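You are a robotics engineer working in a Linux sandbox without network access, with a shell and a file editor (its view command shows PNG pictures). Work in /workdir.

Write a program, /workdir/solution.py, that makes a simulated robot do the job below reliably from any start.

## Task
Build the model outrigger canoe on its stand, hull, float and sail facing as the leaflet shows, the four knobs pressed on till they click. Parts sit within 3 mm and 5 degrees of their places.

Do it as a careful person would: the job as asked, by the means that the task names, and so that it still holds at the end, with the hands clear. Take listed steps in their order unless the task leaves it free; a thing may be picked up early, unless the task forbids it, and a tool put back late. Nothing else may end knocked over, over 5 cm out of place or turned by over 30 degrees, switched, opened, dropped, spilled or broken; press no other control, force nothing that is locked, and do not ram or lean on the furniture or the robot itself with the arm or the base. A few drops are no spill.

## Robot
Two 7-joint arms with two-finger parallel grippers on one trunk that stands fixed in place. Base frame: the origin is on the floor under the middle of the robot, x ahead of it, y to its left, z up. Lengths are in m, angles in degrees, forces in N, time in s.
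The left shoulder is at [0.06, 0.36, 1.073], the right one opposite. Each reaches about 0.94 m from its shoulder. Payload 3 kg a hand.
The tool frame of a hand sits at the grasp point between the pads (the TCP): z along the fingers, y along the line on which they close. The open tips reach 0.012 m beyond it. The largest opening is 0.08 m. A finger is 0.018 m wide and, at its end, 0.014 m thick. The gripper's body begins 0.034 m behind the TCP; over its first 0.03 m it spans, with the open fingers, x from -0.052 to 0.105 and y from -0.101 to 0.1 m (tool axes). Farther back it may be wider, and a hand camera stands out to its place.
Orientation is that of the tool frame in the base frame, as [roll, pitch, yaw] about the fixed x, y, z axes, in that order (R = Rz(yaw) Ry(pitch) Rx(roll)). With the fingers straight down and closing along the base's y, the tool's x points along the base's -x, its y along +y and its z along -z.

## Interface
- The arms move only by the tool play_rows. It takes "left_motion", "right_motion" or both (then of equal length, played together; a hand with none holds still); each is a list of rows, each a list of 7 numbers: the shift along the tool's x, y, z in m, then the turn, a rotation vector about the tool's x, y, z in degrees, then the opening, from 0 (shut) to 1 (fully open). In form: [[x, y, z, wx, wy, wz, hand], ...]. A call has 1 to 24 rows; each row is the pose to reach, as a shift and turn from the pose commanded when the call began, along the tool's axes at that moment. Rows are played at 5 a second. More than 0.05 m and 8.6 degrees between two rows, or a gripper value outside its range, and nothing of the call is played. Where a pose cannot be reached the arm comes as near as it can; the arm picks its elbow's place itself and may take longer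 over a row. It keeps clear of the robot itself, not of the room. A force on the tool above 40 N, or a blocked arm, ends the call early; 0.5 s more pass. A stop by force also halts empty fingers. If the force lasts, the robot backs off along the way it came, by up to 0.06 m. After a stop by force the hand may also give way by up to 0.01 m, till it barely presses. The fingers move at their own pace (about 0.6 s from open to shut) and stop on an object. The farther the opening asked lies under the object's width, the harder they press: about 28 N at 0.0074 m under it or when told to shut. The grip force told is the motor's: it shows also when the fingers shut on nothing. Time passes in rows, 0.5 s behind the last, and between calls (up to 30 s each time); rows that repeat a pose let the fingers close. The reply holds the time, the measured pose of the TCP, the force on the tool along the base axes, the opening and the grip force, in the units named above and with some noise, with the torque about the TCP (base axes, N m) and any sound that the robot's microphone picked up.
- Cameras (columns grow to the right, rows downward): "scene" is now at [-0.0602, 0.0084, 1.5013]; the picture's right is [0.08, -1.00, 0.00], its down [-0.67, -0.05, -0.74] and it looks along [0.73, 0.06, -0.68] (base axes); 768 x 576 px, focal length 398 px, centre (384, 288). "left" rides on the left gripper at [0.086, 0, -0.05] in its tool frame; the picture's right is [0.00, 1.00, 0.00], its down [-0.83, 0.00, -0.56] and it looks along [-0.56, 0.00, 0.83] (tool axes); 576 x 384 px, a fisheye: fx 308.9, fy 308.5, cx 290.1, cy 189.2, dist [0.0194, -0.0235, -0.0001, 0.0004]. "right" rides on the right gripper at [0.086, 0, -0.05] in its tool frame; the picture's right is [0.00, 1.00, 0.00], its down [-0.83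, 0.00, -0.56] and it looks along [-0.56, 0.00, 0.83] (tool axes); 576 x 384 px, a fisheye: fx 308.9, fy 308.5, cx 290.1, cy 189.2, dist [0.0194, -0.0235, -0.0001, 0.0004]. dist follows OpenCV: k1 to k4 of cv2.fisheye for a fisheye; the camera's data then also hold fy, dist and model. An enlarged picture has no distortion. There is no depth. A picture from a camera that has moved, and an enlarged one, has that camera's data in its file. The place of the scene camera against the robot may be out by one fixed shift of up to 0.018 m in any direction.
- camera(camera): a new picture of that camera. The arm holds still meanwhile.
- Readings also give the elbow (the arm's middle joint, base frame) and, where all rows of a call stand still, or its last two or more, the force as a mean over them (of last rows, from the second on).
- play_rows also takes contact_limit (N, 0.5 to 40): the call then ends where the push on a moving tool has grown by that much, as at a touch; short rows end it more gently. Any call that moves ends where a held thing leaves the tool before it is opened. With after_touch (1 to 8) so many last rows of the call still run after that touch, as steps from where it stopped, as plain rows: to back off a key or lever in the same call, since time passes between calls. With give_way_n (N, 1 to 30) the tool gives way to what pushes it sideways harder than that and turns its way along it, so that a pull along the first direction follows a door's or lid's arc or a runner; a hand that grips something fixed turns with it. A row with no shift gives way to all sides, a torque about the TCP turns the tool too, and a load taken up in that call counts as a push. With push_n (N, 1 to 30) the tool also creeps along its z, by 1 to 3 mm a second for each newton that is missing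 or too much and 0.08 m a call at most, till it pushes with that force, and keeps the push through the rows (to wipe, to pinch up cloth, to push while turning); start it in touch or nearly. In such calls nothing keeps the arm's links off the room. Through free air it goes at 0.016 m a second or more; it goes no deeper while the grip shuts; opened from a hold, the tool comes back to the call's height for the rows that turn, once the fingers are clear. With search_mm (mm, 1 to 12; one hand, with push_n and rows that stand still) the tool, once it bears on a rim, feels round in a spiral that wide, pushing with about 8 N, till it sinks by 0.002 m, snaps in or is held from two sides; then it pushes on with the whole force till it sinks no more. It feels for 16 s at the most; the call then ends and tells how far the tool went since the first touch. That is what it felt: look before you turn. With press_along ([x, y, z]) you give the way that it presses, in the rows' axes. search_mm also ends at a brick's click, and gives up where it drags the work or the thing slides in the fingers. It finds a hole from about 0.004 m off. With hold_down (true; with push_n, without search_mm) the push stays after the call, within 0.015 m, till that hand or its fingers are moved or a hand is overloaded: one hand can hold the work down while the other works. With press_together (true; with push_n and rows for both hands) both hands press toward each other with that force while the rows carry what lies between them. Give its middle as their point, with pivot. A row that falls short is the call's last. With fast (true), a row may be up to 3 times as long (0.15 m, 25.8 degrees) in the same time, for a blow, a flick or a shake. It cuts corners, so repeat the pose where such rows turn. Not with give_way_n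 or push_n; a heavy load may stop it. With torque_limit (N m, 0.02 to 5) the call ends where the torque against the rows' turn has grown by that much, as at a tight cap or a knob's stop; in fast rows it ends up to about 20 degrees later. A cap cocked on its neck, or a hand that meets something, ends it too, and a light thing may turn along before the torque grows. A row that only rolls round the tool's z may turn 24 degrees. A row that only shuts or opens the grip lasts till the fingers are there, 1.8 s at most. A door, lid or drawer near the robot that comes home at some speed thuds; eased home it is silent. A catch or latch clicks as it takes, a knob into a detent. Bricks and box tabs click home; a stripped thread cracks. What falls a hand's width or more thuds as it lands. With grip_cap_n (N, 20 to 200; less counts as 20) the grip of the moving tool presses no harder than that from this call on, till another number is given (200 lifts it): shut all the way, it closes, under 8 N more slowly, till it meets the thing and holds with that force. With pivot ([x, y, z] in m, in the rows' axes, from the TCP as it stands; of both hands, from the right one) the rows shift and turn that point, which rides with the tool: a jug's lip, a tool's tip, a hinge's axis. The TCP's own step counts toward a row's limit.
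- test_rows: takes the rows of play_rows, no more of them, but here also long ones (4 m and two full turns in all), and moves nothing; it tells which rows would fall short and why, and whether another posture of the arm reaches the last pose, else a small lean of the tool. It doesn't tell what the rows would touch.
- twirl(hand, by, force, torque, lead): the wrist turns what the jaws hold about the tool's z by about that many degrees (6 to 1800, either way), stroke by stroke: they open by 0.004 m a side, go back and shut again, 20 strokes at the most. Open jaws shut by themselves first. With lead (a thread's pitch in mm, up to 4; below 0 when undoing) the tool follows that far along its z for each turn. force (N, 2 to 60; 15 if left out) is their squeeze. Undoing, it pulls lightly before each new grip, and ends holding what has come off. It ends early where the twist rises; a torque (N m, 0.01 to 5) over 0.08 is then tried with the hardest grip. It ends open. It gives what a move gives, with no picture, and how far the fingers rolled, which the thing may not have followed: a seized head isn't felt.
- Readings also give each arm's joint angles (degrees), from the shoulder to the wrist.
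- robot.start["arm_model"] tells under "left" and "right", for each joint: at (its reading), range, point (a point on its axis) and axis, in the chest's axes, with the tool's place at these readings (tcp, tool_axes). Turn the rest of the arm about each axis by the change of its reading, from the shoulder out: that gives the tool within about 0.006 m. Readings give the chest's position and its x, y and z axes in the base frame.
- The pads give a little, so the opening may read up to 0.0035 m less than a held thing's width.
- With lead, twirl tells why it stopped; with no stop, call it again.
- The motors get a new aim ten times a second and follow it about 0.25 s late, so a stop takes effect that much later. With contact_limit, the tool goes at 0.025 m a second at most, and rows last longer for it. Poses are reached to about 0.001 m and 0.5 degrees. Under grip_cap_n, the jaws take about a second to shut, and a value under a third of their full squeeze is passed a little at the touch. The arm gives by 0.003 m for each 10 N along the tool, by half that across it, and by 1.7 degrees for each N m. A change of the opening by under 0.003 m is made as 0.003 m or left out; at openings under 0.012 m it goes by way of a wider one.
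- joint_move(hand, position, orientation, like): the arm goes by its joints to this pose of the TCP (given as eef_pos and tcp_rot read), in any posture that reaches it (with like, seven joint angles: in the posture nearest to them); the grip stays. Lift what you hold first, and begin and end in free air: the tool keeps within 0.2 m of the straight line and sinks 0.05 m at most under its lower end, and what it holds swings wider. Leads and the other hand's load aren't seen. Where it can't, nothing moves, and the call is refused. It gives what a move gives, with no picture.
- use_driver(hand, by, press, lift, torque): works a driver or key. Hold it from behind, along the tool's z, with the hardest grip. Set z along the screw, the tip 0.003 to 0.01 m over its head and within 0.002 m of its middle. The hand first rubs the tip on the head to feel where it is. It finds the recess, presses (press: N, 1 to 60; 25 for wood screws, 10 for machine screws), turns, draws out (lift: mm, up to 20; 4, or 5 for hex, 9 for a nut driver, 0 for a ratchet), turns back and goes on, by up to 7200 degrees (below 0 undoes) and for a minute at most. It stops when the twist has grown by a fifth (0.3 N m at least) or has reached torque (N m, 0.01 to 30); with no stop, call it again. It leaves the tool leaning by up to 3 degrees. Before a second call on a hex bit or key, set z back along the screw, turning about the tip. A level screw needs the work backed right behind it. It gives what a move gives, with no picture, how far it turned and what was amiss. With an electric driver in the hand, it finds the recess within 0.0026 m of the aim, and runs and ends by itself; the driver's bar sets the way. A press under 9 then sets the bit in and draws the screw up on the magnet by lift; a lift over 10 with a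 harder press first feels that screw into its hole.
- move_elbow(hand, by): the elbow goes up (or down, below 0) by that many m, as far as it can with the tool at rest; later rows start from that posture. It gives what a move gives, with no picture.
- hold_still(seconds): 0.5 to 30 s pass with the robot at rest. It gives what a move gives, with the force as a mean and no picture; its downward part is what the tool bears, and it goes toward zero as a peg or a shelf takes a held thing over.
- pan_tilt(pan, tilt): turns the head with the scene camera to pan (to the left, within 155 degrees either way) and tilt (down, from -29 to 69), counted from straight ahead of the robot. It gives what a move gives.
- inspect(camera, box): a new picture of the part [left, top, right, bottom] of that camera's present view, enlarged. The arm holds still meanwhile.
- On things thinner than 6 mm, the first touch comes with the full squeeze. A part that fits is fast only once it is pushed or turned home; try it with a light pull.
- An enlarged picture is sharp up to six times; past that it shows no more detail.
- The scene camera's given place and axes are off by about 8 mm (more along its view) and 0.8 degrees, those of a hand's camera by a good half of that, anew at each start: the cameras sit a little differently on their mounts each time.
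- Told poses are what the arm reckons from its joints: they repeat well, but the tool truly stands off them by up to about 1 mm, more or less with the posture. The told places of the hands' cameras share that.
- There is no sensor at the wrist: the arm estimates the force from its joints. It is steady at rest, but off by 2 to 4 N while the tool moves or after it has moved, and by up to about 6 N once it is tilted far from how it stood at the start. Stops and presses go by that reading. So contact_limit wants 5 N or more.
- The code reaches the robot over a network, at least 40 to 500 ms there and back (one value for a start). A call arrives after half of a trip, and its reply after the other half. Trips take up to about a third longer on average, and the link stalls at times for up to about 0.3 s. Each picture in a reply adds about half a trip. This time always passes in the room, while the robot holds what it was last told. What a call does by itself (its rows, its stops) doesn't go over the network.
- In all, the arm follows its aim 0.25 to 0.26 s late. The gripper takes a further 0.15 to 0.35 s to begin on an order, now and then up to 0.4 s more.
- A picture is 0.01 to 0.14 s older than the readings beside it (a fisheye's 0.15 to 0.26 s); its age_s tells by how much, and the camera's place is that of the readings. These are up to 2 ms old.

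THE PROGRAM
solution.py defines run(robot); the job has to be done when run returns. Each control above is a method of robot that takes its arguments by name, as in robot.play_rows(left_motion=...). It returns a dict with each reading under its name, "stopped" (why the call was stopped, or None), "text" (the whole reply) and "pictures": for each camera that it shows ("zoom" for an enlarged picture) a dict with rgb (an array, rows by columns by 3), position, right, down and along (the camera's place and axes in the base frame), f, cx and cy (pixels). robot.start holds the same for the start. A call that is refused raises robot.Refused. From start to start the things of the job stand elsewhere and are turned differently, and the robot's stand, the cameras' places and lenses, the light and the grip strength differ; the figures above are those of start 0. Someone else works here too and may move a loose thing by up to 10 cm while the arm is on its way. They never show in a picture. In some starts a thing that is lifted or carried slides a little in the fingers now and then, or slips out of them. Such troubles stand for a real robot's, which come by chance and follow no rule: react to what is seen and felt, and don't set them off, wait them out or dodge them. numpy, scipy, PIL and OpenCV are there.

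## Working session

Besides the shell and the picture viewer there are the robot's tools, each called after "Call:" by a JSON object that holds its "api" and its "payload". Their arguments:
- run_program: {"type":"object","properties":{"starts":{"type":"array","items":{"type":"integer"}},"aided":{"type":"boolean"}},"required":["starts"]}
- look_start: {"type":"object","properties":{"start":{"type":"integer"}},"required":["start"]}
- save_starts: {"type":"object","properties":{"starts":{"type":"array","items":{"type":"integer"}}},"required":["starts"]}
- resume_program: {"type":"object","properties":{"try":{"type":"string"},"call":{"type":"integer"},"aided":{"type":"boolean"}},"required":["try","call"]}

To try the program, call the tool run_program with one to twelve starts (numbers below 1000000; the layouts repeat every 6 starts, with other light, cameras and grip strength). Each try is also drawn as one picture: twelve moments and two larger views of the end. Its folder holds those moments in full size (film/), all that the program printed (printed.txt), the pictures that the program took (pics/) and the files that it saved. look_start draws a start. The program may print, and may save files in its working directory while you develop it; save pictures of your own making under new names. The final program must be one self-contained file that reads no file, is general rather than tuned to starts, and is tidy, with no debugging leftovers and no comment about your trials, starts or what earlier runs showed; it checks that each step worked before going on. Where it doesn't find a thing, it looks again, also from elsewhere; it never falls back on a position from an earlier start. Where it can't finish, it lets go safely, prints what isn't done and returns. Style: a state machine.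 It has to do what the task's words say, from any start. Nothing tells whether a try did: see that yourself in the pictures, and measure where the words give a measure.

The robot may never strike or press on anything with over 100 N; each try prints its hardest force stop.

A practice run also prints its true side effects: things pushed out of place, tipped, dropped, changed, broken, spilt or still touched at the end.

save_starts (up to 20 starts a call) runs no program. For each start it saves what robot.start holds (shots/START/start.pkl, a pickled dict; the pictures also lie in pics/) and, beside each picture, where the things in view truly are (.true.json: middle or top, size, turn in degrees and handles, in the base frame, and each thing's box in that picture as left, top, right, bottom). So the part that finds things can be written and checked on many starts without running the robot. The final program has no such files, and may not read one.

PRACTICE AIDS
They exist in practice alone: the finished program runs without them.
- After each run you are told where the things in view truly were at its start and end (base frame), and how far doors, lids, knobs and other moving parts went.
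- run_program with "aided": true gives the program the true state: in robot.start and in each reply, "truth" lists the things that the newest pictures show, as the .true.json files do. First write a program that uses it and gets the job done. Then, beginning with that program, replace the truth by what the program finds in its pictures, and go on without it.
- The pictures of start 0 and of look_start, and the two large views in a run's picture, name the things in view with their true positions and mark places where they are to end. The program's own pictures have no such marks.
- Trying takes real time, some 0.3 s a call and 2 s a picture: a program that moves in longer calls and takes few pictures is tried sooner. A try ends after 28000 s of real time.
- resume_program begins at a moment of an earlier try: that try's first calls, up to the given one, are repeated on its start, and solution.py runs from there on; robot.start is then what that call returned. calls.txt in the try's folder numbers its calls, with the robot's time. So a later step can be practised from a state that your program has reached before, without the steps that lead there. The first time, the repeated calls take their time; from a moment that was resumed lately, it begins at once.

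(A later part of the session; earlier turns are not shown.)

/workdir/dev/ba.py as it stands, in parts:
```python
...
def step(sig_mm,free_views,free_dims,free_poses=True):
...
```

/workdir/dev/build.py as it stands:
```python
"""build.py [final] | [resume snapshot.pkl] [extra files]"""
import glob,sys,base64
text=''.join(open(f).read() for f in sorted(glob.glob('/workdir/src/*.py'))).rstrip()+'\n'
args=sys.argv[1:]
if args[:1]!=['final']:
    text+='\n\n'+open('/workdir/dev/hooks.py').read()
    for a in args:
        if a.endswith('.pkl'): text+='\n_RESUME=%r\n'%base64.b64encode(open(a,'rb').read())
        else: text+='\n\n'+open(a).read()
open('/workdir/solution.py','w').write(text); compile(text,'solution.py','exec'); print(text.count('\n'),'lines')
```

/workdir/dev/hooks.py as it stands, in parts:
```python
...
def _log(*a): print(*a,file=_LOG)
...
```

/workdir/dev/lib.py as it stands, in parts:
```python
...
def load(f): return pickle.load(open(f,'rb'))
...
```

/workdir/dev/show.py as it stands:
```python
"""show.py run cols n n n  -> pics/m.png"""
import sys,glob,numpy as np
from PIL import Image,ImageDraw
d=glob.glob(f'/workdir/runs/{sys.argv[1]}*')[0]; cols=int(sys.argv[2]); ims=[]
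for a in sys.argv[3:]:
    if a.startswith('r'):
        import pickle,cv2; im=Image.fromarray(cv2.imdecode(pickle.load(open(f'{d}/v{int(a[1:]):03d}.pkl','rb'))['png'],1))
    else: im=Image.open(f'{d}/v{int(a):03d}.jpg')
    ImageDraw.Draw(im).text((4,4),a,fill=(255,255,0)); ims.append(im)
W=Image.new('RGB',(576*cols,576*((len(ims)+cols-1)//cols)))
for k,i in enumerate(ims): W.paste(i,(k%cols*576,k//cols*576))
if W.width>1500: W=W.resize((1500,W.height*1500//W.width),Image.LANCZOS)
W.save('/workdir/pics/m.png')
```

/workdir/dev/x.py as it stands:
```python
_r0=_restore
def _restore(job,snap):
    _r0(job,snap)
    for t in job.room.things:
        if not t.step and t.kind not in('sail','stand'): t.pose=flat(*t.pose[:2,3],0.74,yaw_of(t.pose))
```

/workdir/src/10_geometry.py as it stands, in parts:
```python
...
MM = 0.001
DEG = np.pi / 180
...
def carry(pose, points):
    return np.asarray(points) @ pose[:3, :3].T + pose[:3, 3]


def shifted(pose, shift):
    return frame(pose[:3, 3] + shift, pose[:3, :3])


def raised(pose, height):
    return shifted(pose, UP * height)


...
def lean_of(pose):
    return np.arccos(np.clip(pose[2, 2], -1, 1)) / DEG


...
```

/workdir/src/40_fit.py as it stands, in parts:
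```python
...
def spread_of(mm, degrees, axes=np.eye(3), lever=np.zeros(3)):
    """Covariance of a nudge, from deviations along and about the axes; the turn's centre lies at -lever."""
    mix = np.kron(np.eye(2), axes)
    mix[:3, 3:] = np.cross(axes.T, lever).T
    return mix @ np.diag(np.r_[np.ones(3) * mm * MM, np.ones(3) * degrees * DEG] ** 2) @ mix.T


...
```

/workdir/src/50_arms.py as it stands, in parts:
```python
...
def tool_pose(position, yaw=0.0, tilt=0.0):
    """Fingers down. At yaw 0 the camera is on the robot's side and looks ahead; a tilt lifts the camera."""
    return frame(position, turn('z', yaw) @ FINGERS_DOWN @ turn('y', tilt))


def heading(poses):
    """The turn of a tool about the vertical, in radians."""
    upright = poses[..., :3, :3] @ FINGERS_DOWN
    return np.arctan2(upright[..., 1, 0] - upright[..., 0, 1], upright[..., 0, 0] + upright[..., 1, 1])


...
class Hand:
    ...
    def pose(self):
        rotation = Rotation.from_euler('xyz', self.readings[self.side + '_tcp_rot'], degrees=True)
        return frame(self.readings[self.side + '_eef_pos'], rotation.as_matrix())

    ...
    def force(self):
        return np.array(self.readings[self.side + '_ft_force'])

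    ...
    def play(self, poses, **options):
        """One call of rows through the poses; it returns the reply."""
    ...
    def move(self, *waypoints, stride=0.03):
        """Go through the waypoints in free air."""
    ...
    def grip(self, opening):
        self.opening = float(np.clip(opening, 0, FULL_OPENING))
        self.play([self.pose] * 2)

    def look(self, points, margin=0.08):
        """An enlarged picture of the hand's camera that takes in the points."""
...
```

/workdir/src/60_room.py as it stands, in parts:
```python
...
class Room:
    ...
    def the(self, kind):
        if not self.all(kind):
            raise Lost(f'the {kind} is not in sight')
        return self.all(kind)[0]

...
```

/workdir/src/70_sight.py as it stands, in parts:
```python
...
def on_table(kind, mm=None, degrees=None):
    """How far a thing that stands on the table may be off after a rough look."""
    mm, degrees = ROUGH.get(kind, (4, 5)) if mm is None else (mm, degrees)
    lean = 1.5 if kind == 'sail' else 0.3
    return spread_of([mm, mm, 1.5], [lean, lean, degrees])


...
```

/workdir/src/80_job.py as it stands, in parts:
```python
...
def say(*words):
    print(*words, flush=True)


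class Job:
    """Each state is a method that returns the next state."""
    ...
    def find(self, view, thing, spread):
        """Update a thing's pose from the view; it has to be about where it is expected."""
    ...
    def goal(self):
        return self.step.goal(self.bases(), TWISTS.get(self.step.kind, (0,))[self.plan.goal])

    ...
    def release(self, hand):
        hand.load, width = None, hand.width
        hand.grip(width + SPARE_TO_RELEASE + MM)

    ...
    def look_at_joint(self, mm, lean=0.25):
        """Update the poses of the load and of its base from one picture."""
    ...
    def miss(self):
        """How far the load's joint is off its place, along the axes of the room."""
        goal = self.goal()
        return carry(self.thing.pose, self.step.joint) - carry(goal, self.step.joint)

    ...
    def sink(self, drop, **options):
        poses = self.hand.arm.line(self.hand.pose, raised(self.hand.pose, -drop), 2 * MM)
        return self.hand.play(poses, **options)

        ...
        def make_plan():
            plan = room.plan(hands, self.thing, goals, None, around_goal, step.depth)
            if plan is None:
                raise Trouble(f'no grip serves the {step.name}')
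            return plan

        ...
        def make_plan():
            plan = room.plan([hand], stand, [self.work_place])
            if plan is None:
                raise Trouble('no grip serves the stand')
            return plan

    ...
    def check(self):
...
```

View /workdir/pics/m.png

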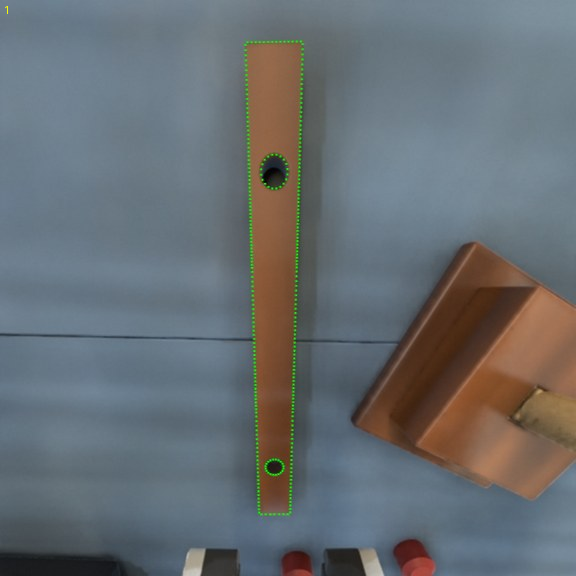

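```bash
cd /workdir; awk '/^== /{s=$2" "$3" "$4} /view/{v=$3" "$4" "$5} /   fit/{print s"|"v"|"$0}' runs/023*/log.txt | grep "^pick\|^draw\|^check" | cut -c1-190; cat shots/0/pics/000_scene.true.json | python3 -c "
import json,sys
for t in json.load(sys.stdin)['things']: print({k:v for k,v in t.items() if k!='box'})"
```

```text
pick hull (call|7 right f=244|   fit hull q 0.89 c 0.81 n 509 d [-0.72  0.48 -0.51  0.2   0.15  0.04] sd 0.09 at [643.2  61.3 739.5] -81.2 [ 0.1 -0.2]
pick hull (call|8 right f=250|   fit hull q 0.87 c 0.83 n 543 d [ 0.03 -0.81 -0.99  0.16  0.    0.  ] sd 0.09 at [643.2  60.5 739. ] -81.2 [ 0.  -0.2]
pick hull (call|9 right f=233|   fit hull q 0.84 c 0.73 n 621 d [ 0.23  0.09 -0.05  0.28 -0.35 -0.31] sd 0.06 at [642.4  61.1 759.2] -81.1 [-0.4 -0.3]
draw_stand hull (call|10 left f=269|   fit stand q 0.61 c 0.80 n 630 d [ 3.12  2.19 -0.34 -0.33 -0.42  0.29] sd 0.06 at [804.3  91.7 739.7] -92.7 [-0.4  0.3]
draw_stand hull (call|11 left f=264|   fit stand q 0.63 c 0.85 n 654 d [-0.13  0.35 -0.46 -0.3  -0.34 -0.01] sd 0.05 at [804.2  92.  739.5] -92.7 [-0.3  0.3]
draw_stand hull (call|12 left f=343|   fit stand q 0.63 c 0.87 n 753 d [-0.67 -0.35 -0.93 -0.24 -0.18 -0.13] sd 0.06 at [624.9  59.3 739.1] -92.1 [-0.2  0.2]
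check hull (call|19 right f=228|   fit stand q 0.74 c -0.37 n 279 d [-0.    0.1  -0.43  0.    0.06 -0.04] sd 0.14 at [624.7  58.9 739.6] -92.1 [ 0.1 -0. ]
check hull (call|19 right f=228|   fit hull q 0.86 c 0.85 n 498 d [-0.45  0.04  0.24  0.19  0.36  0.03] sd 0.10 at [669.6  57.3 756.2] -92.1 [ 0.4 -0.2]
pick float (call|20 left f=274|   fit float q 0.78 c 0.73 n 296 d [-5.63  1.09  0.5  -0.02  0.12  0.16] sd 0.10 at [864.1 280.  740.5] 0.4 [0.1 0. ]
pick float (call|21 left f=261|   fit float q 0.72 c 0.71 n 296 d [-0.38  0.17 -0.45  0.05  0.04 -0.01] sd 0.09 at [863.7 280.2 739.6] 0.4 [ 0. -0.]
pick float (call|22 left f=234|   fit float q 0.64 c 0.94 n 280 d [-0.65  0.09 -1.97 -0.04  1.42  0.17] sd 0.21 at [863.2 279.9 757.1] 0.4 [1.4 0. ]
pick float (call|22 left f=234|   fit float q 0.64 c 0.95 n 281 d [ 0.33  0.11 -1.53 -0.03  0.84  0.17] sd 0.22 at [864.2 280.  757.5] 0.4 [0.8 0. ]
check float (call|27 left f=236|   fit stand q 0.64 c 0.82 n 289 d [-0.65  1.09 -0.88 -0.78 -0.67 -0.37] sd 0.10 at [624.6  59.6 739.1] -92.3 [-0.7  0.8]
check float (call|27 left f=236|   fit float q 0.78 c 0.80 n 256 d [1.77 0.48 1.13 0.27 0.02 0.25] sd 0.12 at [575.7  62.3 757.1] -92.1 [ 0.  -0.3]
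pick bow cover|28 left f=475|   fit cover q 0.86 c 1.00 n 309 d [-0.18  0.17 -0.85 -0.03 -0.04  1.83] sd 0.12 at [826.  349.6 739.1] 163.2 [-0.  0.]
pick bow cover|29 left f=440|   fit cover q 0.83 c 0.99 n 333 d [ 0.63  0.04 -1.08 -0.04  0.02 -0.02] sd 0.11 at [826.6 349.7 738.9] 163.2 [0. 0.]
pick bow cover|30 left f=334|   fit cover q 0.86 c 1.00 n 302 d [-0.43 -0.03 -0.06  0.03  0.26 -0.11] sd 0.08 at [826.2 349.4 758.8] 162.7 [0.1 0. ]
check bow cover|35 left f=376|   fit hull q 0.86 c 0.48 n 198 d [-0.12 -0.56  0.22  0.05 -0.15  0.06] sd 0.52 at [670.6  58.7 756.2] -92.0 [-0.1 -0. ]
check bow cover|35 left f=376|   fit cover q 0.87 c 1.00 n 274 d [ 0.54  0.23 -0.17  0.89  0.24  0.14] sd 0.14 at [665.9 -89.1 801.9] -91.8 [ 0.1 -0.9]
pick stern cover|36 left f=444|   fit cover q 0.77 c 0.98 n 367 d [-2.96 -0.19 -0.93 -0.04 -0.05  0.46] sd 0.12 at [841.2 443.5 739.1] 35.3 [-0.1  0. ]
pick stern cover|37 left f=414|   fit cover q 0.85 c 0.99 n 388 d [ 0.03  0.05 -1.29 -0.05  0.02 -0.01] sd 0.09 at [841.2 443.6 738.7] 35.3 [0. 0.]
pick stern cover|38 left f=324|   fit cover q 0.83 c 0.99 n 359 d [-0.18 -0.05 -0.06  0.09 -0.18 -0.09] sd 0.07 at [841.2 444.  758.5] 35.4 [ 0.2 -0.2]
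check stern cover|43 left f=351|   fit hull q 0.78 c 0.11 n 170 d [ 0.38  0.45 -0.46 -0.08  0.07 -0.18] sd 0.56 at [669.2  57.7 755.5] -92.5 [0.1 0.1]
check stern cover|43 left f=351|   fit cover q 0.77 c 0.99 n 292 d [-0.53 -0.36  0.28  0.16 -0.06  0.29] sd 0.14 at [675.1 205.3 801.6] 87.8 [ 0.  -0.1]
pick bow seat|44 left f=858|   fit seat q 0.60 c 1.00 n 274 d [-0.86 -0.07 -1.96 -0.13  0.    1.39] sd 0.24 at [605.5 307.6 738. ] -84.8 [0.  0.1]
pick bow seat|45 left f=871|   fit seat q 0.62 c 1.00 n 320 d [-0.13 -1.04 -2.22  0.07 -0.09  0.14] sd 0.21 at [605.3 306.6 737.8] -84.7 [-0.1 -0.1]
pick bow seat|46 left f=624|   fit seat q 0.61 c 1.00 n 253 d [-0.12  1.17  1.15  1.43  0.25  0.2 ] sd 0.19 at [605.4 308.1 758.6] -84.6 [ 0.2 -1.6]
pick bow seat|46 left f=624|   fit seat q 0.61 c 1.00 n 255 d [-0.14  1.25  1.21  1.5   0.34  0.17] sd 0.20 at [605.4 308.2 758.7] -84.6 [ 0.3 -1.7]
check bow seat|51 left f=583|   fit hull q 0.83 c 0.84 n 288 d [-0.27  0.04 -0.06 -0.12  0.09  0.14] sd 0.24 at [670.2  58.4 755.9] -91.8 [0.1 0.1]
check bow seat|51 left f=583|   fit seat q 0.72 c 1.00 n 167 d [-0.04 -0.64  0.03 -1.07 -0.33  0.01] sd 0.28 at [667.6 -27.1 791.6] -91.8 [-0.2  1.2]
pick stern seat|52 left f=859|   fit seat q 0.58 c 1.00 n 278 d [-1.25 -0.16 -1.69  0.25 -0.04 -1.51] sd 0.24 at [707.1 400.1 738.3] -91.9 [-0.  -0.3]
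pick stern seat|53 left f=866|   fit seat q 0.56 c 1.00 n 324 d [-0.59  0.12 -1.44  0.05 -0.06  0.05] sd 0.18 at [706.5 400.3 738.6] -91.9 [-0.1 -0.1]
pick stern seat|54 left f=624|   fit seat q 0.67 c 1.00 n 249 d [-0.07 -0.23  0.1  -0.46  0.14 -0.18] sd 0.21 at [705.8 400.3 758.3] -91.8 [-0.1  0.6]
pick stern seat|54 left f=624|   fit seat q 0.67 c 1.00 n 249 d [-0.08 -0.25  0.11 -0.52  0.18 -0.15] sd 0.21 at [705.8 400.3 758.3] -91.7 [-0.   0.6]
check stern seat|60 left f=590|   fit hull q 0.87 c 0.48 n 276 d [-0.35 -0.06  0.52  0.02 -0.03 -0.16] sd 0.26 at [669.7  56.8 756.5] -91.9 [-0. -0.]
check stern seat|60 left f=590|   fit seat q 0.76 c 1.00 n 164 d [ 0.36  0.69 -0.13  1.34 -0.2   0.24] sd 0.27 at [672.8 142.4 791.9] -91.6 [-0.2 -1.4]
pick bow boom|61 right f=462|   fit boom q 0.89 c 0.98 n 237 d [ 1.83  0.24  0.06 -0.06 -0.32  0.37] sd 0.18 at [788.4 -93.4 740.1] -10.3 [-0.3  0.1]
pick bow boom|62 right f=449|   fit boom q 0.88 c 0.95 n 256 d [-0.54  0.35  0.73 -0.05 -0.23  0.03] sd 0.14 at [787.9 -93.  740.7] -10.2 [-0.2  0.1]
pick bow boom|63 right f=379|   fit boom q 0.87 c 0.77 n 217 d [-0.03  0.08 -2.06  0.08 -0.19  0.23] sd 0.10 at [788.4 -93.3 758.7] -10.4 [ 0.  -0.1]
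check bow boom|68 right f=369|   fit hull q 0.88 c 0.90 n 379 d [ 0.25  0.12 -0.18 -0.08 -0.07  0.05] sd 0.14 at [669.9  57.2 755.8] -91.6 [-0.1  0.1]
check bow boom|68 right f=369|   fit boom q 0.84 c 1.00 n 183 d [ 0.19  0.48 -0.11 -0.08 -0.23 -0.05] sd 0.29 at [620.4   1.7 802. ] 177.6 [0.  0.1]
{'name': 'canoe stand', 'centre': [0.804, 0.092, 0.751], 'size': [0.26, 0.16, 0.023], 'yaw': -93.0, 'tilt': 0, 'foot_top_z': [0.74, 0.763]}
{'name': 'canoe hull', 'centre': [0.643, 0.061, 0.772], 'size': [0.37, 0.048, 0.064], 'yaw': -81.0, 'tilt': 0, 'foot_top_z': [0.74, 0.804]}
{'name': 'outrigger float', 'centre': [0.865, 0.28, 0.772], 'size': [0.25, 0.024, 0.064], 'yaw': 0.0, 'tilt': 0, 'foot_top_z': [0.74, 0.804]}
{'name': 'canoe sail', 'centre': [0.852, -0.254, 0.859], 'size': [0.129, 0.012, 0.225], 'yaw': 155.0, 'tilt': 2, 'foot_top_z': [0.745, 0.973]}
{'name': 'deck cover', 'centre': [0.826, 0.35, 0.763], 'size': [0.096, 0.042, 0.047], 'yaw': 163.0, 'tilt': 0, 'foot_top_z': [0.74, 0.787]}
{'name': 'canoe seat', 'centre': [0.606, 0.308, 0.749], 'size': [0.022, 0.048, 0.019], 'yaw': -85.0, 'tilt': 0, 'foot_top_z': [0.74, 0.759]}
{'name': 'cross boom', 'centre': [0.788, -0.093, 0.745], 'size': [0.145, 0.014, 0.01], 'yaw': -10.0, 'tilt': 0, 'foot_top_z': [0.74, 0.75]}
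{'name': 'deck cover', 'centre': [0.842, 0.444, 0.763], 'size': [0.096, 0.042, 0.047], 'yaw': 35.0, 'tilt': 0, 'foot_top_z': [0.74, 0.787]}
{'name': 'canoe seat', 'centre': [0.707, 0.4, 0.749], 'size': [0.022, 0.048, 0.019], 'yaw': -92.0, 'tilt': 0, 'foot_top_z': [0.74, 0.759]}
{'name': 'cross boom', 'centre': [0.809, -0.151, 0.745], 'size': [0.145, 0.014, 0.01], 'yaw': 2.0, 'tilt': 0, 'foot_top_z': [0.74, 0.75]}
{'name': 'boom knob', 'centre': [0.655, -0.194, 0.747], 'size': [0.016, 0.016, 0.015], 'yaw': 160.0, 'tilt': 0, 'foot_top_z': [0.74, 0.755]}
{'name': 'boom knob', 'centre': [0.641, -0.245, 0.747], 'size': [0.016, 0.016, 0.015], 'yaw': 145.0, 'tilt': 0, 'foot_top_z': [0.74, 0.755]}
{'name': 'boom knob', 'centre': [0.697, -0.166, 0.747], 'size': [0.016, 0.016, 0.015], 'yaw': 165.0, 'tilt': 0, 'foot_top_z': [0.74, 0.755]}
{'name': 'boom knob', 'centre': [0.706, -0.224, 0.747], 'size': [0.016, 0.016, 0.015], 'yaw': 162.0, 'tilt': 0, 'foot_top_z': [0.74, 0.755]}
{'name': 'mast holder', 'centre': [0.796, -0.229, 0.756], 'size': [0.07, 0.07, 0.033], 'yaw': 155.0, 'tilt': 0, 'foot_top_z': [0.74, 0.773]}
{'name': 'leaflet', 'centre': [1.037, 0.025, 0.873], 'size': [0.42, 0.193, 0.265], 'yaw': -88.0, 'tilt': 0, 'foot_top_z': [0.74, 1.005]}
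```

```bash
cd /workdir; python3 - <<'E'
p='src/70_sight.py'; s=open(p).read()
s=s.replace("""    lean = 1.5 if kind == 'sail' else 0.3
    return spread_of([mm, mm, 1.5], [lean, lean, degrees])""","""    lean, sag = (1.5, 1) if kind == 'sail' else (0.03, 0.05)
    return spread_of([mm, mm, sag], [lean, lean, degrees])""")
open(p,'w').write(s)
E
python3 dev/build.py runs/023_start0/s0214_pick.pkl dev/x.py
```

```text
1575 lines
```

Call:
{"api": "resume_program", "payload": {"try": "023_start0", "call": 214}}

```text
start 0: the program ran to its end; ended at 577 s after 91 calls; force stops 0; side effects: none; picture: runs/025_start0/film.png
truly, at the start (base frame, m): canoe stand middle [0.804, 0.092, 0.751], turned -93.0 degrees; canoe hull middle [0.643, 0.061, 0.772], turned -81.0 degrees; outrigger float middle [0.865, 0.28, 0.772], turned 0.0 degrees; canoe sail middle [0.852, -0.254, 0.859], turned 155.0 degrees; deck cover middle [0.826, 0.35, 0.763], turned 163.0 degrees; canoe seat middle [0.606, 0.308, 0.749], turned -85.0 degrees; cross boom middle [0.788, -0.093, 0.745], turned -10.0 degrees; deck cover middle [0.842, 0.444, 0.763], turned 35.0 degrees; canoe seat middle [0.707, 0.4, 0.749], turned -92.0 degrees; cross boom middle [0.809, -0.151, 0.745], turned 2.0 degrees; boom knob middle [0.655, -0.194, 0.747], turned 160.0 degrees; boom knob middle [0.641, -0.245, 0.747], turned 145.0 degrees; boom knob middle [0.697, -0.166, 0.747], turned 165.0 degrees; boom knob middle [0.706, -0.224, 0.747], turned 162.0 degrees; mast holder middle [0.796, -0.229, 0.756], turned 155.0 degrees; leaflet middle [1.037, 0.025, 0.873], turned -88.0 degrees
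truly, at the end (base frame, m): canoe stand middle [0.625, 0.059, 0.751], turned -92.0 degrees; canoe hull middle [0.67, 0.058, 0.789], turned -92.0 degrees; outrigger float middle [0.576, 0.061, 0.789], turned -92.0 degrees; canoe sail middle [0.852, -0.254, 0.859], turned 155.0 degrees; deck cover middle [0.665, -0.09, 0.826], turned -92.0 degrees; canoe seat middle [0.667, -0.027, 0.802], turned -93.0 degrees; cross boom middle [0.621, 0.002, 0.808], turned 178.0 degrees; deck cover middle [0.675, 0.205, 0.826], turned 88.0 degrees; canoe seat middle [0.674, 0.143, 0.802], turned -92.0 degrees; cross boom middle [0.626, 0.118, 0.808], turned -2.0 degrees; boom knob middle [0.655, -0.194, 0.747], turned 160.0 degrees; boom knob middle [0.673, 0.116, 0.822], turned 132.0 degrees; boom knob middle [0.697, -0.166, 0.747], turned 165.0 degrees; boom knob middle [0.668, 0.0, 0.822], turned -176.0 degrees; mast holder middle [0.796, -0.229, 0.756], turned 155.0 degrees; leaflet middle [1.037, 0.025, 0.873], turned -88.0 degrees
stern boom sits [-0.33  0.21  0.08] [-0.09 -0.34  0.13]
bow knob of the hull sits [-0.6  -0.36  1.81] [-0.39  0.54 -0.11]
stern knob of the hull sits [-0.89 -0.13  2.27] [-0.3   0.5   0.12]
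trouble: no grip on the knob holds up at a closer look
```

```bash
cd /workdir; sed -n '/== pick bow knob of the hull/,$p' runs/025*/log.txt | cut -c1-220 | head -120
```

```text
== pick bow knob of the hull (call 242, 12s cpu)
c243 466.7 play_rows r 20  [ 664.8 -122.4  884.3] yaw 42 F [ 0.3  0.3 -0.3] w 27.6 g 0 j3 -4 j7 -23 ey -0.27 
c244 469.7 play_rows r 11  [ 707.8 -225.   799.7] yaw -14 F [ 0.8 -1.1 -0.8] w 27.6 g 0 j3 -14 j7 16 ey -0.26 
c245 view 11 right f=1268
   fit knob q 0.81 c 0.99 n 187 d [-1.93  0.47  0.   -0.    0.    0.03] sd 0.05 at [ 704.7 -223.9  740. ] 136.0 [0. 0.]
c246 472.0 play_rows r 1  [ 704.5 -223.4  778.2] yaw -14 F [ 1.6 -0.4  0.7] w 27.6 g 0 j3 -14 j7 16 ey -0.26 
c247 view 12 right f=1357
   fit knob q 0.71 c 0.98 n 224 d [-0.83  0.38 -0.02 -0.    0.   -0.1 ] sd 0.07 at [ 703.9 -223.6  740. ] 135.9 [0. 0.]
c248 474.1 play_rows r 2  [ 704.  -223.1  765.1] yaw -14 F [0.4 1.5 0.2] w 27.6 g 0 j3 -13 j7 16 ey -0.26 
c249 475.3 play_rows r 2  [ 703.5 -223.9  753.7] yaw -14 F [-1.4  1.1  0.1] w 27.6 g 0 j3 -13 j7 16 ey -0.26 
c250 476.7 play_rows r 2  [ 703.6 -223.7  753.8] yaw -14 F [-1.3  1.2  0.1] w 15.3 g 28 j3 -13 j7 16 ey -0.26 
c251 478.1 play_rows r 3  [ 703.3 -224.2  773.3] yaw -14 F [-0.4 -0.9 -0.8] w 15.3 g 28 j3 -13 j7 17 ey -0.26 
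c252 view 13 right f=909
   fit knob q 0.88 c 0.99 n 113 d [ 0.06 -0.09 -0.72  0.2   0.54 -0.03] sd 0.28 at [ 703.7 -224.4  758.9] 135.9 [ 0.6 -0. ]
== bring bow knob of the hull (call 252, 19s cpu)
c253 485.1 play_rows r 20  [670.3  -0.2 875. ] yaw 28 F [ 0.3  0.9 -1.1] w 14.8 g 28 j3 -5 j7 0 ey -0.21 
c254 486.3 play_rows r 2  [667.   -1.  854.2] yaw 28 F [ 0.2 -0.2 -0.1] w 14.8 g 28 j3 -5 j7 -0 ey -0.21 
c255 view 14 right f=272
   fit knob q 0.86 c 1.00 n 33 d [ 0.37  0.25 -1.64 -0.23  0.15  0.  ] sd 0.49 at [667.9  -0.5 838.1] 178.2 [0.3 0.1]
   fit hull q 0.83 c 0.90 n 337 d [-0.25 -0.28 -0.43 -0.07 -0.03 -0.03] sd 0.11 at [670.2  57.3 755.6] -91.9 [-0.   0.1]
== align bow knob of the hull (call 255, 20s cpu)
c256 488.8 play_rows r 3  [668.   -0.9 840.8] yaw 28 F [-0.8  1.4  1.3] w 14.8 g 28 j3 -5 j7 -0 ey -0.21 
c257 view 15 right f=262
   fit knob q 0.88 c 1.00 n 32 d [ 0.16  0.09 -0.14 -0.01 -0.   -0.  ] sd 0.50 at [669.   -0.4 824.6] 178.3 [0.3 0.1]
   fit hull q 0.84 c 0.81 n 330 d [ 0.2   0.2  -0.55 -0.03  0.02  0.13] sd 0.10 at [670.4  57.5 755.4] -91.8 [0. 0.]
SAY   apart 0.5981761231931826 0.2827262551502566
c258 491.8 play_rows r 6  [667.5  -0.7 838.2] yaw 28 F [0.9 0.6 0.4] w 14.8 g 28 j3 -5 j7 -0 ey -0.21 
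SAY   miss [-0.07  0.31  0.  ]
== enter bow knob of the hull (call 258, 21s cpu)
c259 493.4 play_rows r 4  [666.7  -1.4 831.8] yaw 28 F [ 0.3  0.  -0.2] w 14.8 g 29 j3 -5 j7 -0 ey -0.21 
SAY   sunk [-0.87 -0.39  4.1 ]
c260 view 16 right f=259
   fit knob q 0.86 c 1.00 n 32 d [-0.28 -0.2   0.11 -0.17  0.17  0.01] sd 0.50 at [667.4  -1.1 815.7] 178.2 [0.5 0.3]
   fit hull q 0.83 c 0.78 n 309 d [-0.04 -0.27 -0.51 -0.02 -0.12 -0.02] sd 0.11 at [670.3  57.2 755.5] -91.8 [-0.1  0. ]
SAY   entered [-0.94 -0.31  4.18] [ 0.3  0.  -0.2] 0.12346970495345952
== seat bow knob of the hull (call 260, 22s cpu)
c261 496.1 play_rows r 4  [667.7  -1.  829.4] yaw 28 F [-1.7 -1.8  8. ] w 14.8 g 28 j3 -5 j7 -0 ey -0.21 
SAY
c262 view 17 right f=259
   fit knob q 0.85 c 1.00 n 32 d [-0.04 -0.08  0.02 -0.21  0.16  0.  ] sd 0.50 at [668.4  -0.7 813.3] 178.2 [0.5 0.5]
   fit hull q 0.83 c 0.69 n 311 d [-0.1   0.3  -0.13  0.07  0.43  0.05] sd 0.11 at [670.2  57.5 755.9] -91.8 [ 0.4 -0.1]
SAY   pressed [-0.44 -0.18  1.51] [-1.7 -1.8  8. ] 0.43342520351954383
c263 498.4 play_rows r 2  [667.5  -0.8 829.3] yaw 28 F [-2.  -2.3 10.4] w 14.8 g 28 j3 -5 j7 -0 ey -0.21 
SAY
c264 view 18 right f=259
   fit knob q 0.86 c 1.00 n 32 d [-0.19 -0.1   0.08 -0.35  0.62 -0.02] sd 0.50 at [668.1  -0.6 813.3] 178.1 [0.9 0.9]
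   fit hull q 0.83 c 0.79 n 307 d [-0.01  0.22 -0.19  0.06  0.22 -0.01] sd 0.11 at [670.2  57.7 755.8] -91.8 [ 0.2 -0.1]
SAY   pressed [-0.53 -0.34  1.54] [-2.  -2.3 10.4] 0.2235389356742354
c265 500.6 play_rows r 2  [667.9  -0.6 829.2] yaw 28 F [-3.  -2.2 13.8] w 14.8 g 28 j3 -5 j7 -0 ey -0.21 
SAY
c266 view 19 right f=259
   fit knob q 0.88 c 1.00 n 32 d [-0.2  -0.06  0.07 -0.16  0.4  -0.01] sd 0.50 at [668.3  -0.5 813.3] 178.0 [1.1 1.1]
   fit hull q 0.83 c 0.69 n 306 d [-0.01  0.15 -0.32 -0.02  0.65 -0.04] sd 0.11 at [670.2  57.9 755.7] -91.8 [0.7 0. ]
SAY   pressed [-0.67 -0.45  1.54] [-3.  -2.2 13.8] 0.6527512244517006
c267 502.8 play_rows r 2  [668.3  -0.5 829.1] yaw 28 F [-3.2 -1.3 16.7] w 14.8 g 28 j3 -5 j7 -0 ey -0.21 
SAY
c268 view 20 right f=259
   fit knob q 0.88 c 1.00 n 32 d [-0.26 -0.1   0.16 -0.19  0.77 -0.03] sd 0.50 at [668.5  -0.5 813.3] 178.1 [1.8 1.1]
   fit hull q 0.84 c 0.77 n 310 d [-0.09  0.18 -0.2   0.01  0.96  0.01] sd 0.10 at [670.1  58.1 755.8] -91.8 [ 1. -0.]
SAY   seated [-0.71 -0.54  1.52] [-3.2 -1.3 16.7] 0.9561250503382873
c269 506.3 play_rows r 2  [668.4  -0.7 829.5] yaw 28 F [ 0.6 -0.3 -0.8] w 22.9 g 0 j3 -5 j7 -0 ey -0.21 
c270 508.1 play_rows r 5  [667.2  -1.  858.4] yaw 28 F [ 0.7  0.2 -1.4] w 22.9 g 0 j3 -5 j7 0 ey -0.21 
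== check bow knob of the hull (call 270, 24s cpu)
c271 view 21 right f=746
   fit hull q 0.71 c 0.76 n 298 d [-0.62 -0.8  -0.04  0.01 -0.    0.2 ] sd 0.09 at [669.5  57.3 756. ] -91.6 [-0. -0.]
   fit knob q 0.83 c 1.00 n 104 d [-0.6  -0.36  1.81 -0.39  0.54 -0.11] sd 0.29 at [667.3  -1.1 813.8] 178.3 [0.5 0.4]
SAY bow knob of the hull sits [-0.6  -0.36  1.81] [-0.39  0.54 -0.11]
== choose bow knob of the hull (call 271, 24s cpu)
== pick stern knob of the hull (call 271, 24s cpu)
c272 516.9 play_rows r 11  [ 641.6 -244.8  798.8] yaw 42 F [-1.1  0.7 -0.2] w 27.8 g 0 j3 -6 j7 -35 ey -0.30 
c273 view 22 right f=1266
   fit knob q 0.83 c 1.00 n 185 d [-1.28 -0.45 -0.   -0.    0.    0.27] sd 0.05 at [ 639.9 -245.8  740. ] 101.7 [0. 0.]
c274 519.5 play_rows r 1  [ 639.5 -246.3  777.7] yaw 42 F [ 1.2  0.7 -0.8] w 27.8 g 0 j3 -5 j7 -35 ey -0.30 
c275 view 23 right f=1367
   fit knob q 0.68 c 1.00 n 221 d [-0.77 -0.44 -0.02 -0.    0.    0.03] sd 0.05 at [ 639.2 -246.2  740. ] 101.8 [0. 0.]
c276 521.5 play_rows r 2  [ 639.4 -245.8  765.6] yaw 42 F [ 0.7 -0.6  0.2] w 27.8 g 0 j3 -5 j7 -35 ey -0.29 
c277 523.0 play_rows r 3  [ 639.2 -245.8  753.9] yaw 42 F [-0.1  1.5 -0.6] w 27.8 g 0 j3 -5 j7 -35 ey -0.29 
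c278 524.6 play_rows r 2  [ 639.1 -245.8  754. ] yaw 42 F [-0.6  1.  -0.4] w 15.1 g 28 j3 -4 j7 -36 ey -0.29 
c279 526.0 play_rows r 3  [ 638.9 -246.1  773.2] yaw 42 F [ 0.4  0.7 -2. ] w 15.1 g 27 j3 -5 j7 -35 ey -0.30 
c280 view 24 right f=900
   fit knob q 0.88 c 1.00 n 109 d [ 0.41  0.24 -0.64 -0.72  0.57  0.01] sd 0.21 at [ 639.1 -246.   758.6] 102.1 [0.6 0.6]
== bring stern knob of the hull (call 280, 31s cpu)
c281 533.0 play_rows r 20  [660.  -18.2 907. ] yaw 33 F [-0.1  0.   0. ] w 15.1 g 28 j3 -4 j7 -5 ey -0.23 
c282 535.9 play_rows r 10  [671.  116.2 854.5] yaw 29 F [0.  1.3 0.6] w 15.1 g 28 j3 -2 j7 9 ey -0.17 
c283 view 25 right f=274
   fit knob q 0.89 c 0.98 n 33 d [ 0.71  0.41 -0.43  0.04 -0.28 -0.  ] sd 0.49 at [672.2 116.7 839.5] 88.5 [-0.6 -0. ]
   fit hull q 0.87 c 0.92 n 371 d [ 0.46  0.36 -0.14  0.05 -0.12 -0.24] sd 0.12 at [670.   57.6 755.9] -91.8 [-0.1 -0.1]
== align stern knob of the hull (call 283, 33s cpu)
c284 538.3 play_rows r 3  [670.6 114.3 839.8] yaw 28 F [-0.6 -0.5  1. ] w 15.1 g 28 j3 -2 j7 9 ey -0.17 
c285 view 26 right f=263
   fit knob q 0.87 c 0.98 n 33 d [-0.17 -0.05  0.06 -0.18  0.03  0.01] sd 0.50 at [671.5 114.8 824.9] 88.0 [-0.   0.2]
   fit hull q 0.88 c 0.89 n 396 d [ 0.06 -0.36 -0.67  0.17 -0.14  0.06] sd 0.10 at [670.   57.3 755.3] -91.8 [-0.1 -0.2]
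SAY   apart 0.3996852149255486 0.4324293172282445
c286 541.4 play_rows r 6  [670.7 114.5 837. ] yaw 28 F [0.3 1.1 0.4] w 15.1 g 28 j3 -2 j7 9 ey -0.17 
SAY   miss [-0.11 -0.11  0.06]
== enter stern knob of the hull (call 286, 33s cpu)
c287 543.0 play_rows r 4  [670.8 114.8 830.6] yaw 28 F [0.  1.1 1. ] w 15.1 g 28 j3 -2 j7 9 ey -0.17 
SAY   sunk [-0.01  0.19  4.16]
c288 view 27 right f=259
   fit knob q 0.84 c 0.99 n 33 d [-0.03 -0.12 -0.02 -0.25  0.23 -0.01] sd 0.50 at [671.6 115.1 815.7] 88.0 [0.2 0.4]
   fit hull q 0.87 c 0.86 n 385 d [ 0.34 -0.07 -0.46  0.2  -0.25  0.02] sd 0.11 at [670.4  57.2 755.5] -91.8 [-0.2 -0.2]
SAY   entered [-0.25  0.17  3.91] [0.  1.1 1. ] 0.314550462648075
== seat stern knob of the hull (call 288, 34s cpu)
c289 545.6 play_rows r 4  [671.2 115.  828. ] yaw 28 F [-0.1 -0.9  7.7] w 15.1 g 28 j3 -2 j7 9 ey -0.17 
SAY
c290 view 28 right f=259
   fit knob q 0.89 c 0.99 n 33 d [-0.4  -0.21  0.19 -0.21  0.27  0.01] sd 0.49 at [671.7 115.1 813.2] 88.0 [0.4 0.6]
   fit hull q 0.86 c 0.86 n 381 d [-0.05 -0.11 -0.56  0.16 -0.02 -0.22] sd 0.11 at [670.3  57.1 755.4] -92.0 [-0.  -0.2]
SAY   pressed [-0.63  0.25  1.65] [-0.1 -0.9  7.7] 0.15643313690009428
c291 547.9 play_rows r 2  [671.7 115.  828. ] yaw 28 F [-0.7 -0.4 10.7] w 15.1 g 28 j3 -2 j7 9 ey -0.17 
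SAY
c292 view 29 right f=259
   fit knob q 0.88 c 0.97 n 33 d [-0.17 -0.08  0.09 -0.06  0.21  0.  ] sd 0.49 at [672.  115.1 813.3] 88.0 [0.5 0.5]
   fit hull q 0.86 c 0.89 n 385 d [ 0.07  0.   -0.55  0.23  0.29 -0.13] sd 0.11 at [670.4  57.1 755.5] -92.1 [ 0.3 -0.2]
SAY   pressed [-0.78  0.28  1.67] [-0.7 -0.4 10.7] 0.3657332855864318
c293 550.2 play_rows r 2  [671.5 115.9 828. ] yaw 28 F [-0.6 -0.1 12.6] w 15.1 g 28 j3 -2 j7 9 ey -0.17 
SAY
c294 view 30 right f=259
   fit knob q 0.88 c 0.99 n 33 d [ 0.07  0.02 -0.02 -0.01 -0.08 -0.  ] sd 0.49 at [671.9 116.1 813.3] 88.0 [0.3 0.4]
   fit hull q 0.85 c 0.83 n 381 d [ 0.19  0.39  0.05 -0.36  0.    0.05] sd 0.11 at [670.6  57.5 756.1] -92.1 [0.  0.4]
```

```bash
cd /workdir; tail -3 runs/025*/calls.txt | cut -c1-150; ls runs/025*/s0*; cat > dev/x.py <<'E'
def _seat(self):
    hand=self.hand
    self.sink(self.miss()[2] - 0.001)
    for n in (15,20,25,30):
        r=hand.play([hand.pose]*10,push_n=n)
        _log(r['text'][-400:] if n==15 else '', [k for k in r if k not in('text',)] if n==15 else '')
        self.look_at_joint(0.8, 1.5)
        say('  pressed', self.miss() / MM, hand.force, lean_of(self.room.the(self.step.base).pose))
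    self.release(hand)
    hand.move(raised(hand.pose, 0.04), stride=0.01)
    self.check()
Job.seat=_seat
E
python3 dev/build.py runs/025_start0/s0260_seat.pkl dev/x.py
```

```text
303 571.6 s inspect
304 576.3 s play_rows
305 576.7 s inspect
runs/025_start0/s0214_pick.pkl
runs/025_start0/s0224_bring.pkl
runs/025_start0/s0227_align.pkl
runs/025_start0/s0235_enter.pkl
runs/025_start0/s0237_seat.pkl
runs/025_start0/s0241_check.pkl
runs/025_start0/s0242_choose.pkl
runs/025_start0/s0242_pick.pkl
runs/025_start0/s0252_bring.pkl
runs/025_start0/s0255_align.pkl
runs/025_start0/s0258_enter.pkl
runs/025_start0/s0260_seat.pkl
runs/025_start0/s0270_check.pkl
runs/025_start0/s0271_choose.pkl
runs/025_start0/s0271_pick.pkl
runs/025_start0/s0280_bring.pkl
runs/025_start0/s0283_align.pkl
runs/025_start0/s0286_enter.pkl
runs/025_start0/s0288_seat.pkl
runs/025_start0/s0298_check.pkl
runs/025_start0/s0299_choose.pkl
runs/025_start0/s0299_pick.pkl
1582 lines
```

Call:
{"api": "resume_program", "payload": {"try": "025_start0", "call": 260}}

```text
start 0: the program ran to its end; ended at 515 s after 11 calls; force stops 0; side effects: none; picture: runs/026_start0/film.png
truly, at the start (base frame, m): canoe stand middle [0.804, 0.092, 0.751], turned -93.0 degrees; canoe hull middle [0.643, 0.061, 0.772], turned -81.0 degrees; outrigger float middle [0.865, 0.28, 0.772], turned 0.0 degrees; canoe sail middle [0.852, -0.254, 0.859], turned 155.0 degrees; deck cover middle [0.826, 0.35, 0.763], turned 163.0 degrees; canoe seat middle [0.606, 0.308, 0.749], turned -85.0 degrees; cross boom middle [0.788, -0.093, 0.745], turned -10.0 degrees; deck cover middle [0.842, 0.444, 0.763], turned 35.0 degrees; canoe seat middle [0.707, 0.4, 0.749], turned -92.0 degrees; cross boom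 middle [0.809, -0.151, 0.745], turned 2.0 degrees; boom knob middle [0.655, -0.194, 0.747], turned 160.0 degrees; boom knob middle [0.641, -0.245, 0.747], turned 145.0 degrees; boom knob middle [0.697, -0.166, 0.747], turned 165.0 degrees; boom knob middle [0.706, -0.224, 0.747], turned 162.0 degrees; mast holder middle [0.796, -0.229, 0.756], turned 155.0 degrees; leaflet middle [1.037, 0.025, 0.873], turned -88.0 degrees
truly, at the end (base frame, m): canoe stand middle [0.625, 0.059, 0.751], turned -92.0 degrees; canoe hull middle [0.67, 0.058, 0.789], turned -92.0 degrees; outrigger float middle [0.576, 0.061, 0.789], turned -92.0 degrees; canoe sail middle [0.852, -0.254, 0.859], turned 155.0 degrees; deck cover middle [0.665, -0.09, 0.826], turned -92.0 degrees; canoe seat middle [0.667, -0.027, 0.802], turned -92.0 degrees; cross boom middle [0.62, 0.002, 0.808], turned 178.0 degrees; deck cover middle [0.675, 0.205, 0.826], turned 88.0 degrees; canoe seat middle [0.673, 0.143, 0.802], turned -92.0 degrees; cross boom middle [0.625, 0.118, 0.808], turned -2.0 degrees; boom knob middle [0.655, -0.194, 0.747], turned 160.0 degrees; boom knob middle [0.641, -0.245, 0.747], turned 145.0 degrees; boom knob middle [0.697, -0.166, 0.747], turned 165.0 degrees; boom knob middle [0.669, 0.0, 0.821], turned -161.0 degrees; mast holder middle [0.796, -0.229, 0.756], turned 155.0 degrees; leaflet middle [1.037, 0.025, 0.873], turned -88.0 degrees
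trouble: the right arm was stopped: it fell short
```

```bash
cd /workdir; cat runs/026*/log.txt | cut -c1-420; python3 dev/show.py 026 2 1 2 3 4
```

```text
c261 495.2 play_rows r 2  [666.6  -1.1 828.8] yaw 28 F [-0.3  1.1  1.5] w 15.1 g 28 j3 -6 j7 -0 ey -0.20 
c262 498.0 play_rows r 10 {'push_n': 15} [668.5  -0.9 828. ] yaw 28 F [-4.  -2.5 14.7] w 15.1 g 28 j3 -6 j7 -1 ey -0.20 
.84]
right_torque: [-0.1, -0.2, -0.08]
right_grip_width: 0.0151
right_grip_force: 28.3
right_joint angles: [35.7, 44.9, -6.1, 89.1, 5.5, 45.2, -0.6]
right_elbow: [0.2938, -0.203, 1.2391]
right joints allow a turn about the tool's z of: [140.0, -230.0]
chest position: [-0.0003, -0.0001, 1.0729]
chest axes: [[1.0, 0.0, 0.0004], [0.0, 1.0, 0.0001], [-0.0004, -0.0001, 1.0]]
head pan, tilt: [4.6, 42.6] ['stopped', 'time_s', 'left_eef_pos', 'left_tcp_rot', 'left_ft_force', 'left_mean force', 'left_torque', 'left_grip_width', 'left_grip_force', 'left_joint angles', 'left_elbow', 'right_eef_pos', 'right_tcp_rot', 'right_ft_force', 'right_mean force', 'right_torque', 'right_grip_width', 'right_grip_force', 'right_joint angles', 'right_elbow', "right joints allow a turn about the tool's z of"
c263 view 1 right f=259
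   fit knob q 0.84 c 1.00 n 33 d [-0.13 -0.03  1.48 -0.76  1.67 -0.02] sd 0.51 at [669.3  -0.6 813.4] 178.0 [1.4 1.1]
   fit hull q 0.84 c 0.79 n 288 d [-0.25  0.69 -0.11 -0.03  1.44 -0.09] sd 0.11 at [670.1  57.9 755.9] -91.9 [1.4 0. ]
SAY   pressed [-0.25 -0.56  1.43] [-4.  -2.5 14.7] 1.4400374981854343
c264 501.9 play_rows r 10 {'push_n': 20} [669.6  -0.6 825.8] yaw 28 F [-4.3 -3.1 19.4] w 15.1 g 28 j3 -6 j7 -1 ey -0.20 heard: snap
 
c265 view 2 right f=259
   fit knob q 0.87 c 1.00 n 32 d [-0.4  -0.25  1.14 -1.07  1.96  0.01] sd 0.52 at [670.   -0.5 812.3] 178.0 [3.3 2.1]
   fit hull q 0.83 c 0.88 n 296 d [ 0.05  0.2   0.08 -0.17  2.15 -0.15] sd 0.11 at [670.1  58.1 756.1] -92.0 [2.1 0.2]
SAY   pressed [-0.14 -0.81  0.03] [-4.3 -3.1 19.4] 2.155597555821499
c266 505.8 play_rows r 10 {'push_n': 25} [669.7  -0.5 825.8] yaw 28 F [-6.9 -5.  25.9] w 15.1 g 28 j3 -6 j7 -1 ey -0.20 
 
c267 view 3 right f=259
   fit knob q 0.87 c 1.00 n 32 d [-0.23 -0.11  0.09 -0.33  0.58  0.02] sd 0.51 at [669.9  -0.5 812.4] 178.0 [3.9 2.3]
   fit hull q 0.83 c 0.87 n 293 d [ 0.14  0.13  0.17 -0.11  2.15 -0.04] sd 0.11 at [670.3  58.2 756.2] -92.1 [2.2 0.1]
SAY   pressed [-0.36 -0.87  0.09] [-6.9 -5.  25.9] 2.1546010060523786
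c268 509.7 play_rows r 10 {'push_n': 30} [669.6  -0.5 825.7] yaw 28 F [-7.4 -5.3 30.1] w 15.1 g 28 j3 -6 j7 -1 ey -0.20 
 
c269 view 4 right f=259
   fit knob q 0.86 c 1.00 n 32 d [-0.14 -0.13  0.09 -0.14  0.27  0.01] sd 0.51 at [669.7  -0.6 812.4] 178.0 [4.  2.4]
   fit hull q 0.83 c 0.92 n 288 d [ 0.07 -0.08  0.08 -0.16  2.   -0.04] sd 0.11 at [670.3  58.1 756.1] -92.1 [2.  0.2]
SAY   pressed [-0.48 -0.97  0.12] [-7.4 -5.3 30.1] 2.006901111309346
c270 513.0 play_rows r 2  [669.8  -0.4 825.9] yaw 28 F [-1.8  1.1 -0.4] w 23.1 g 0 j3 -6 j7 -1 ey -0.20 
c271 514.8 play_rows r 5  [668.2  -0.8 848.1] yaw 28 F [ 0.1 -0.2 -1.9] w 23.1 g 0 j3 -6 j7 -0 ey -0.21 
SAY trouble: the right arm was stopped: it fell short
```

View /workdir/pics/m.png

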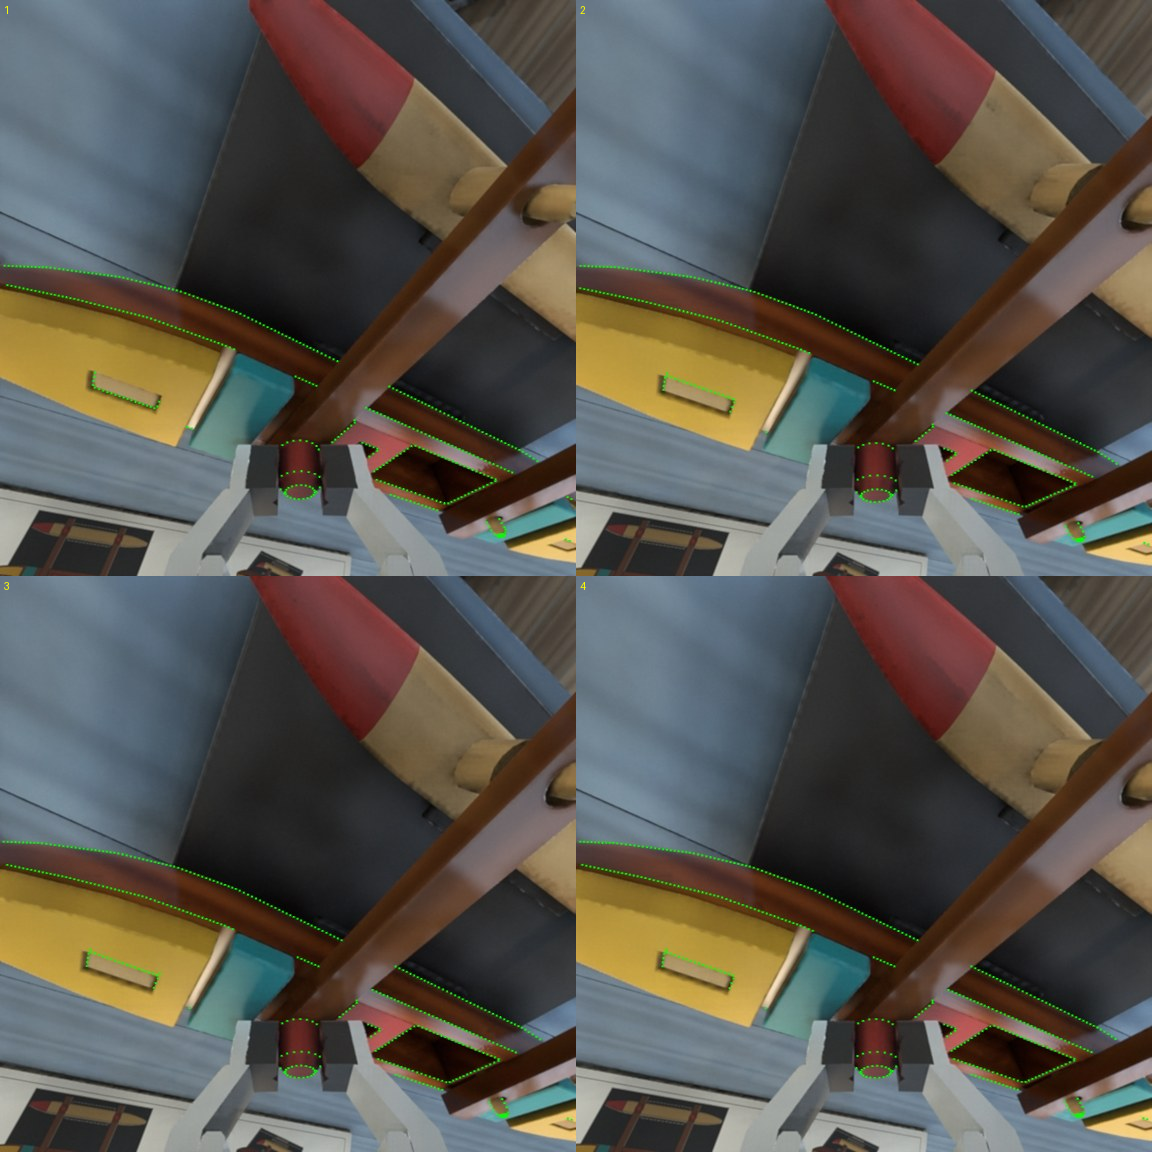

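```bash
cd /workdir; cat > dev/x.py <<'E'
_seat0=Job.seat
def _seat(self):
    hand=self.hand
    if self.step.kind!='knob': return _seat0(self)
    self.sink(self.miss()[2] - 0.002)
    self.release(hand)
    hand.move(raised(hand.pose, 0.02), stride=0.01)
    hand.grip(0)
    thing=self.thing; thing.step=self.step; thing.pose=raised(self.goal(),0.0015)
    view=hand.look(thing.corners,0.3)
    self.find(view, thing, spread_of([1, 1, 1], [1, 1, 1]))
    top=carry(thing.pose,(0,0,0.015))
    hand.move(tool_pose(top+(0,0,0.012+0.003),heading(hand.pose)/DEG),stride=0.004)
    start=hand.pose; pushed=np.zeros(3)
    for _ in range(20):
        step=np.r_[(start[:2,3]-hand.pose[:2,3])*0.8,-0.002]; pushed+=step
        r=hand.play([shifted(hand.pose,step)])
        if 'snap' in r['text'] or hand.force[2]>34: break
    self.find(hand.look(self.room.the(self.step.base).corners,0.1),self.room.the(self.step.base),spread_of([1,1,1],[2,2,1]))
    hand.play([shifted(hand.pose,-pushed*k/5) for k in range(1,6)])
    hand.move(raised(hand.pose, 0.03), stride=0.01)
    return self.check
Job.seat=_seat
def grasp(self, thing, make_plan):
    plan=make_plan()
    return _g(self,thing,lambda:plan)
_g=Job.grasp; Job.grasp=grasp
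E
python3 dev/build.py runs/025_start0/s0260_seat.pkl dev/x.py
```

```text
1597 lines
```

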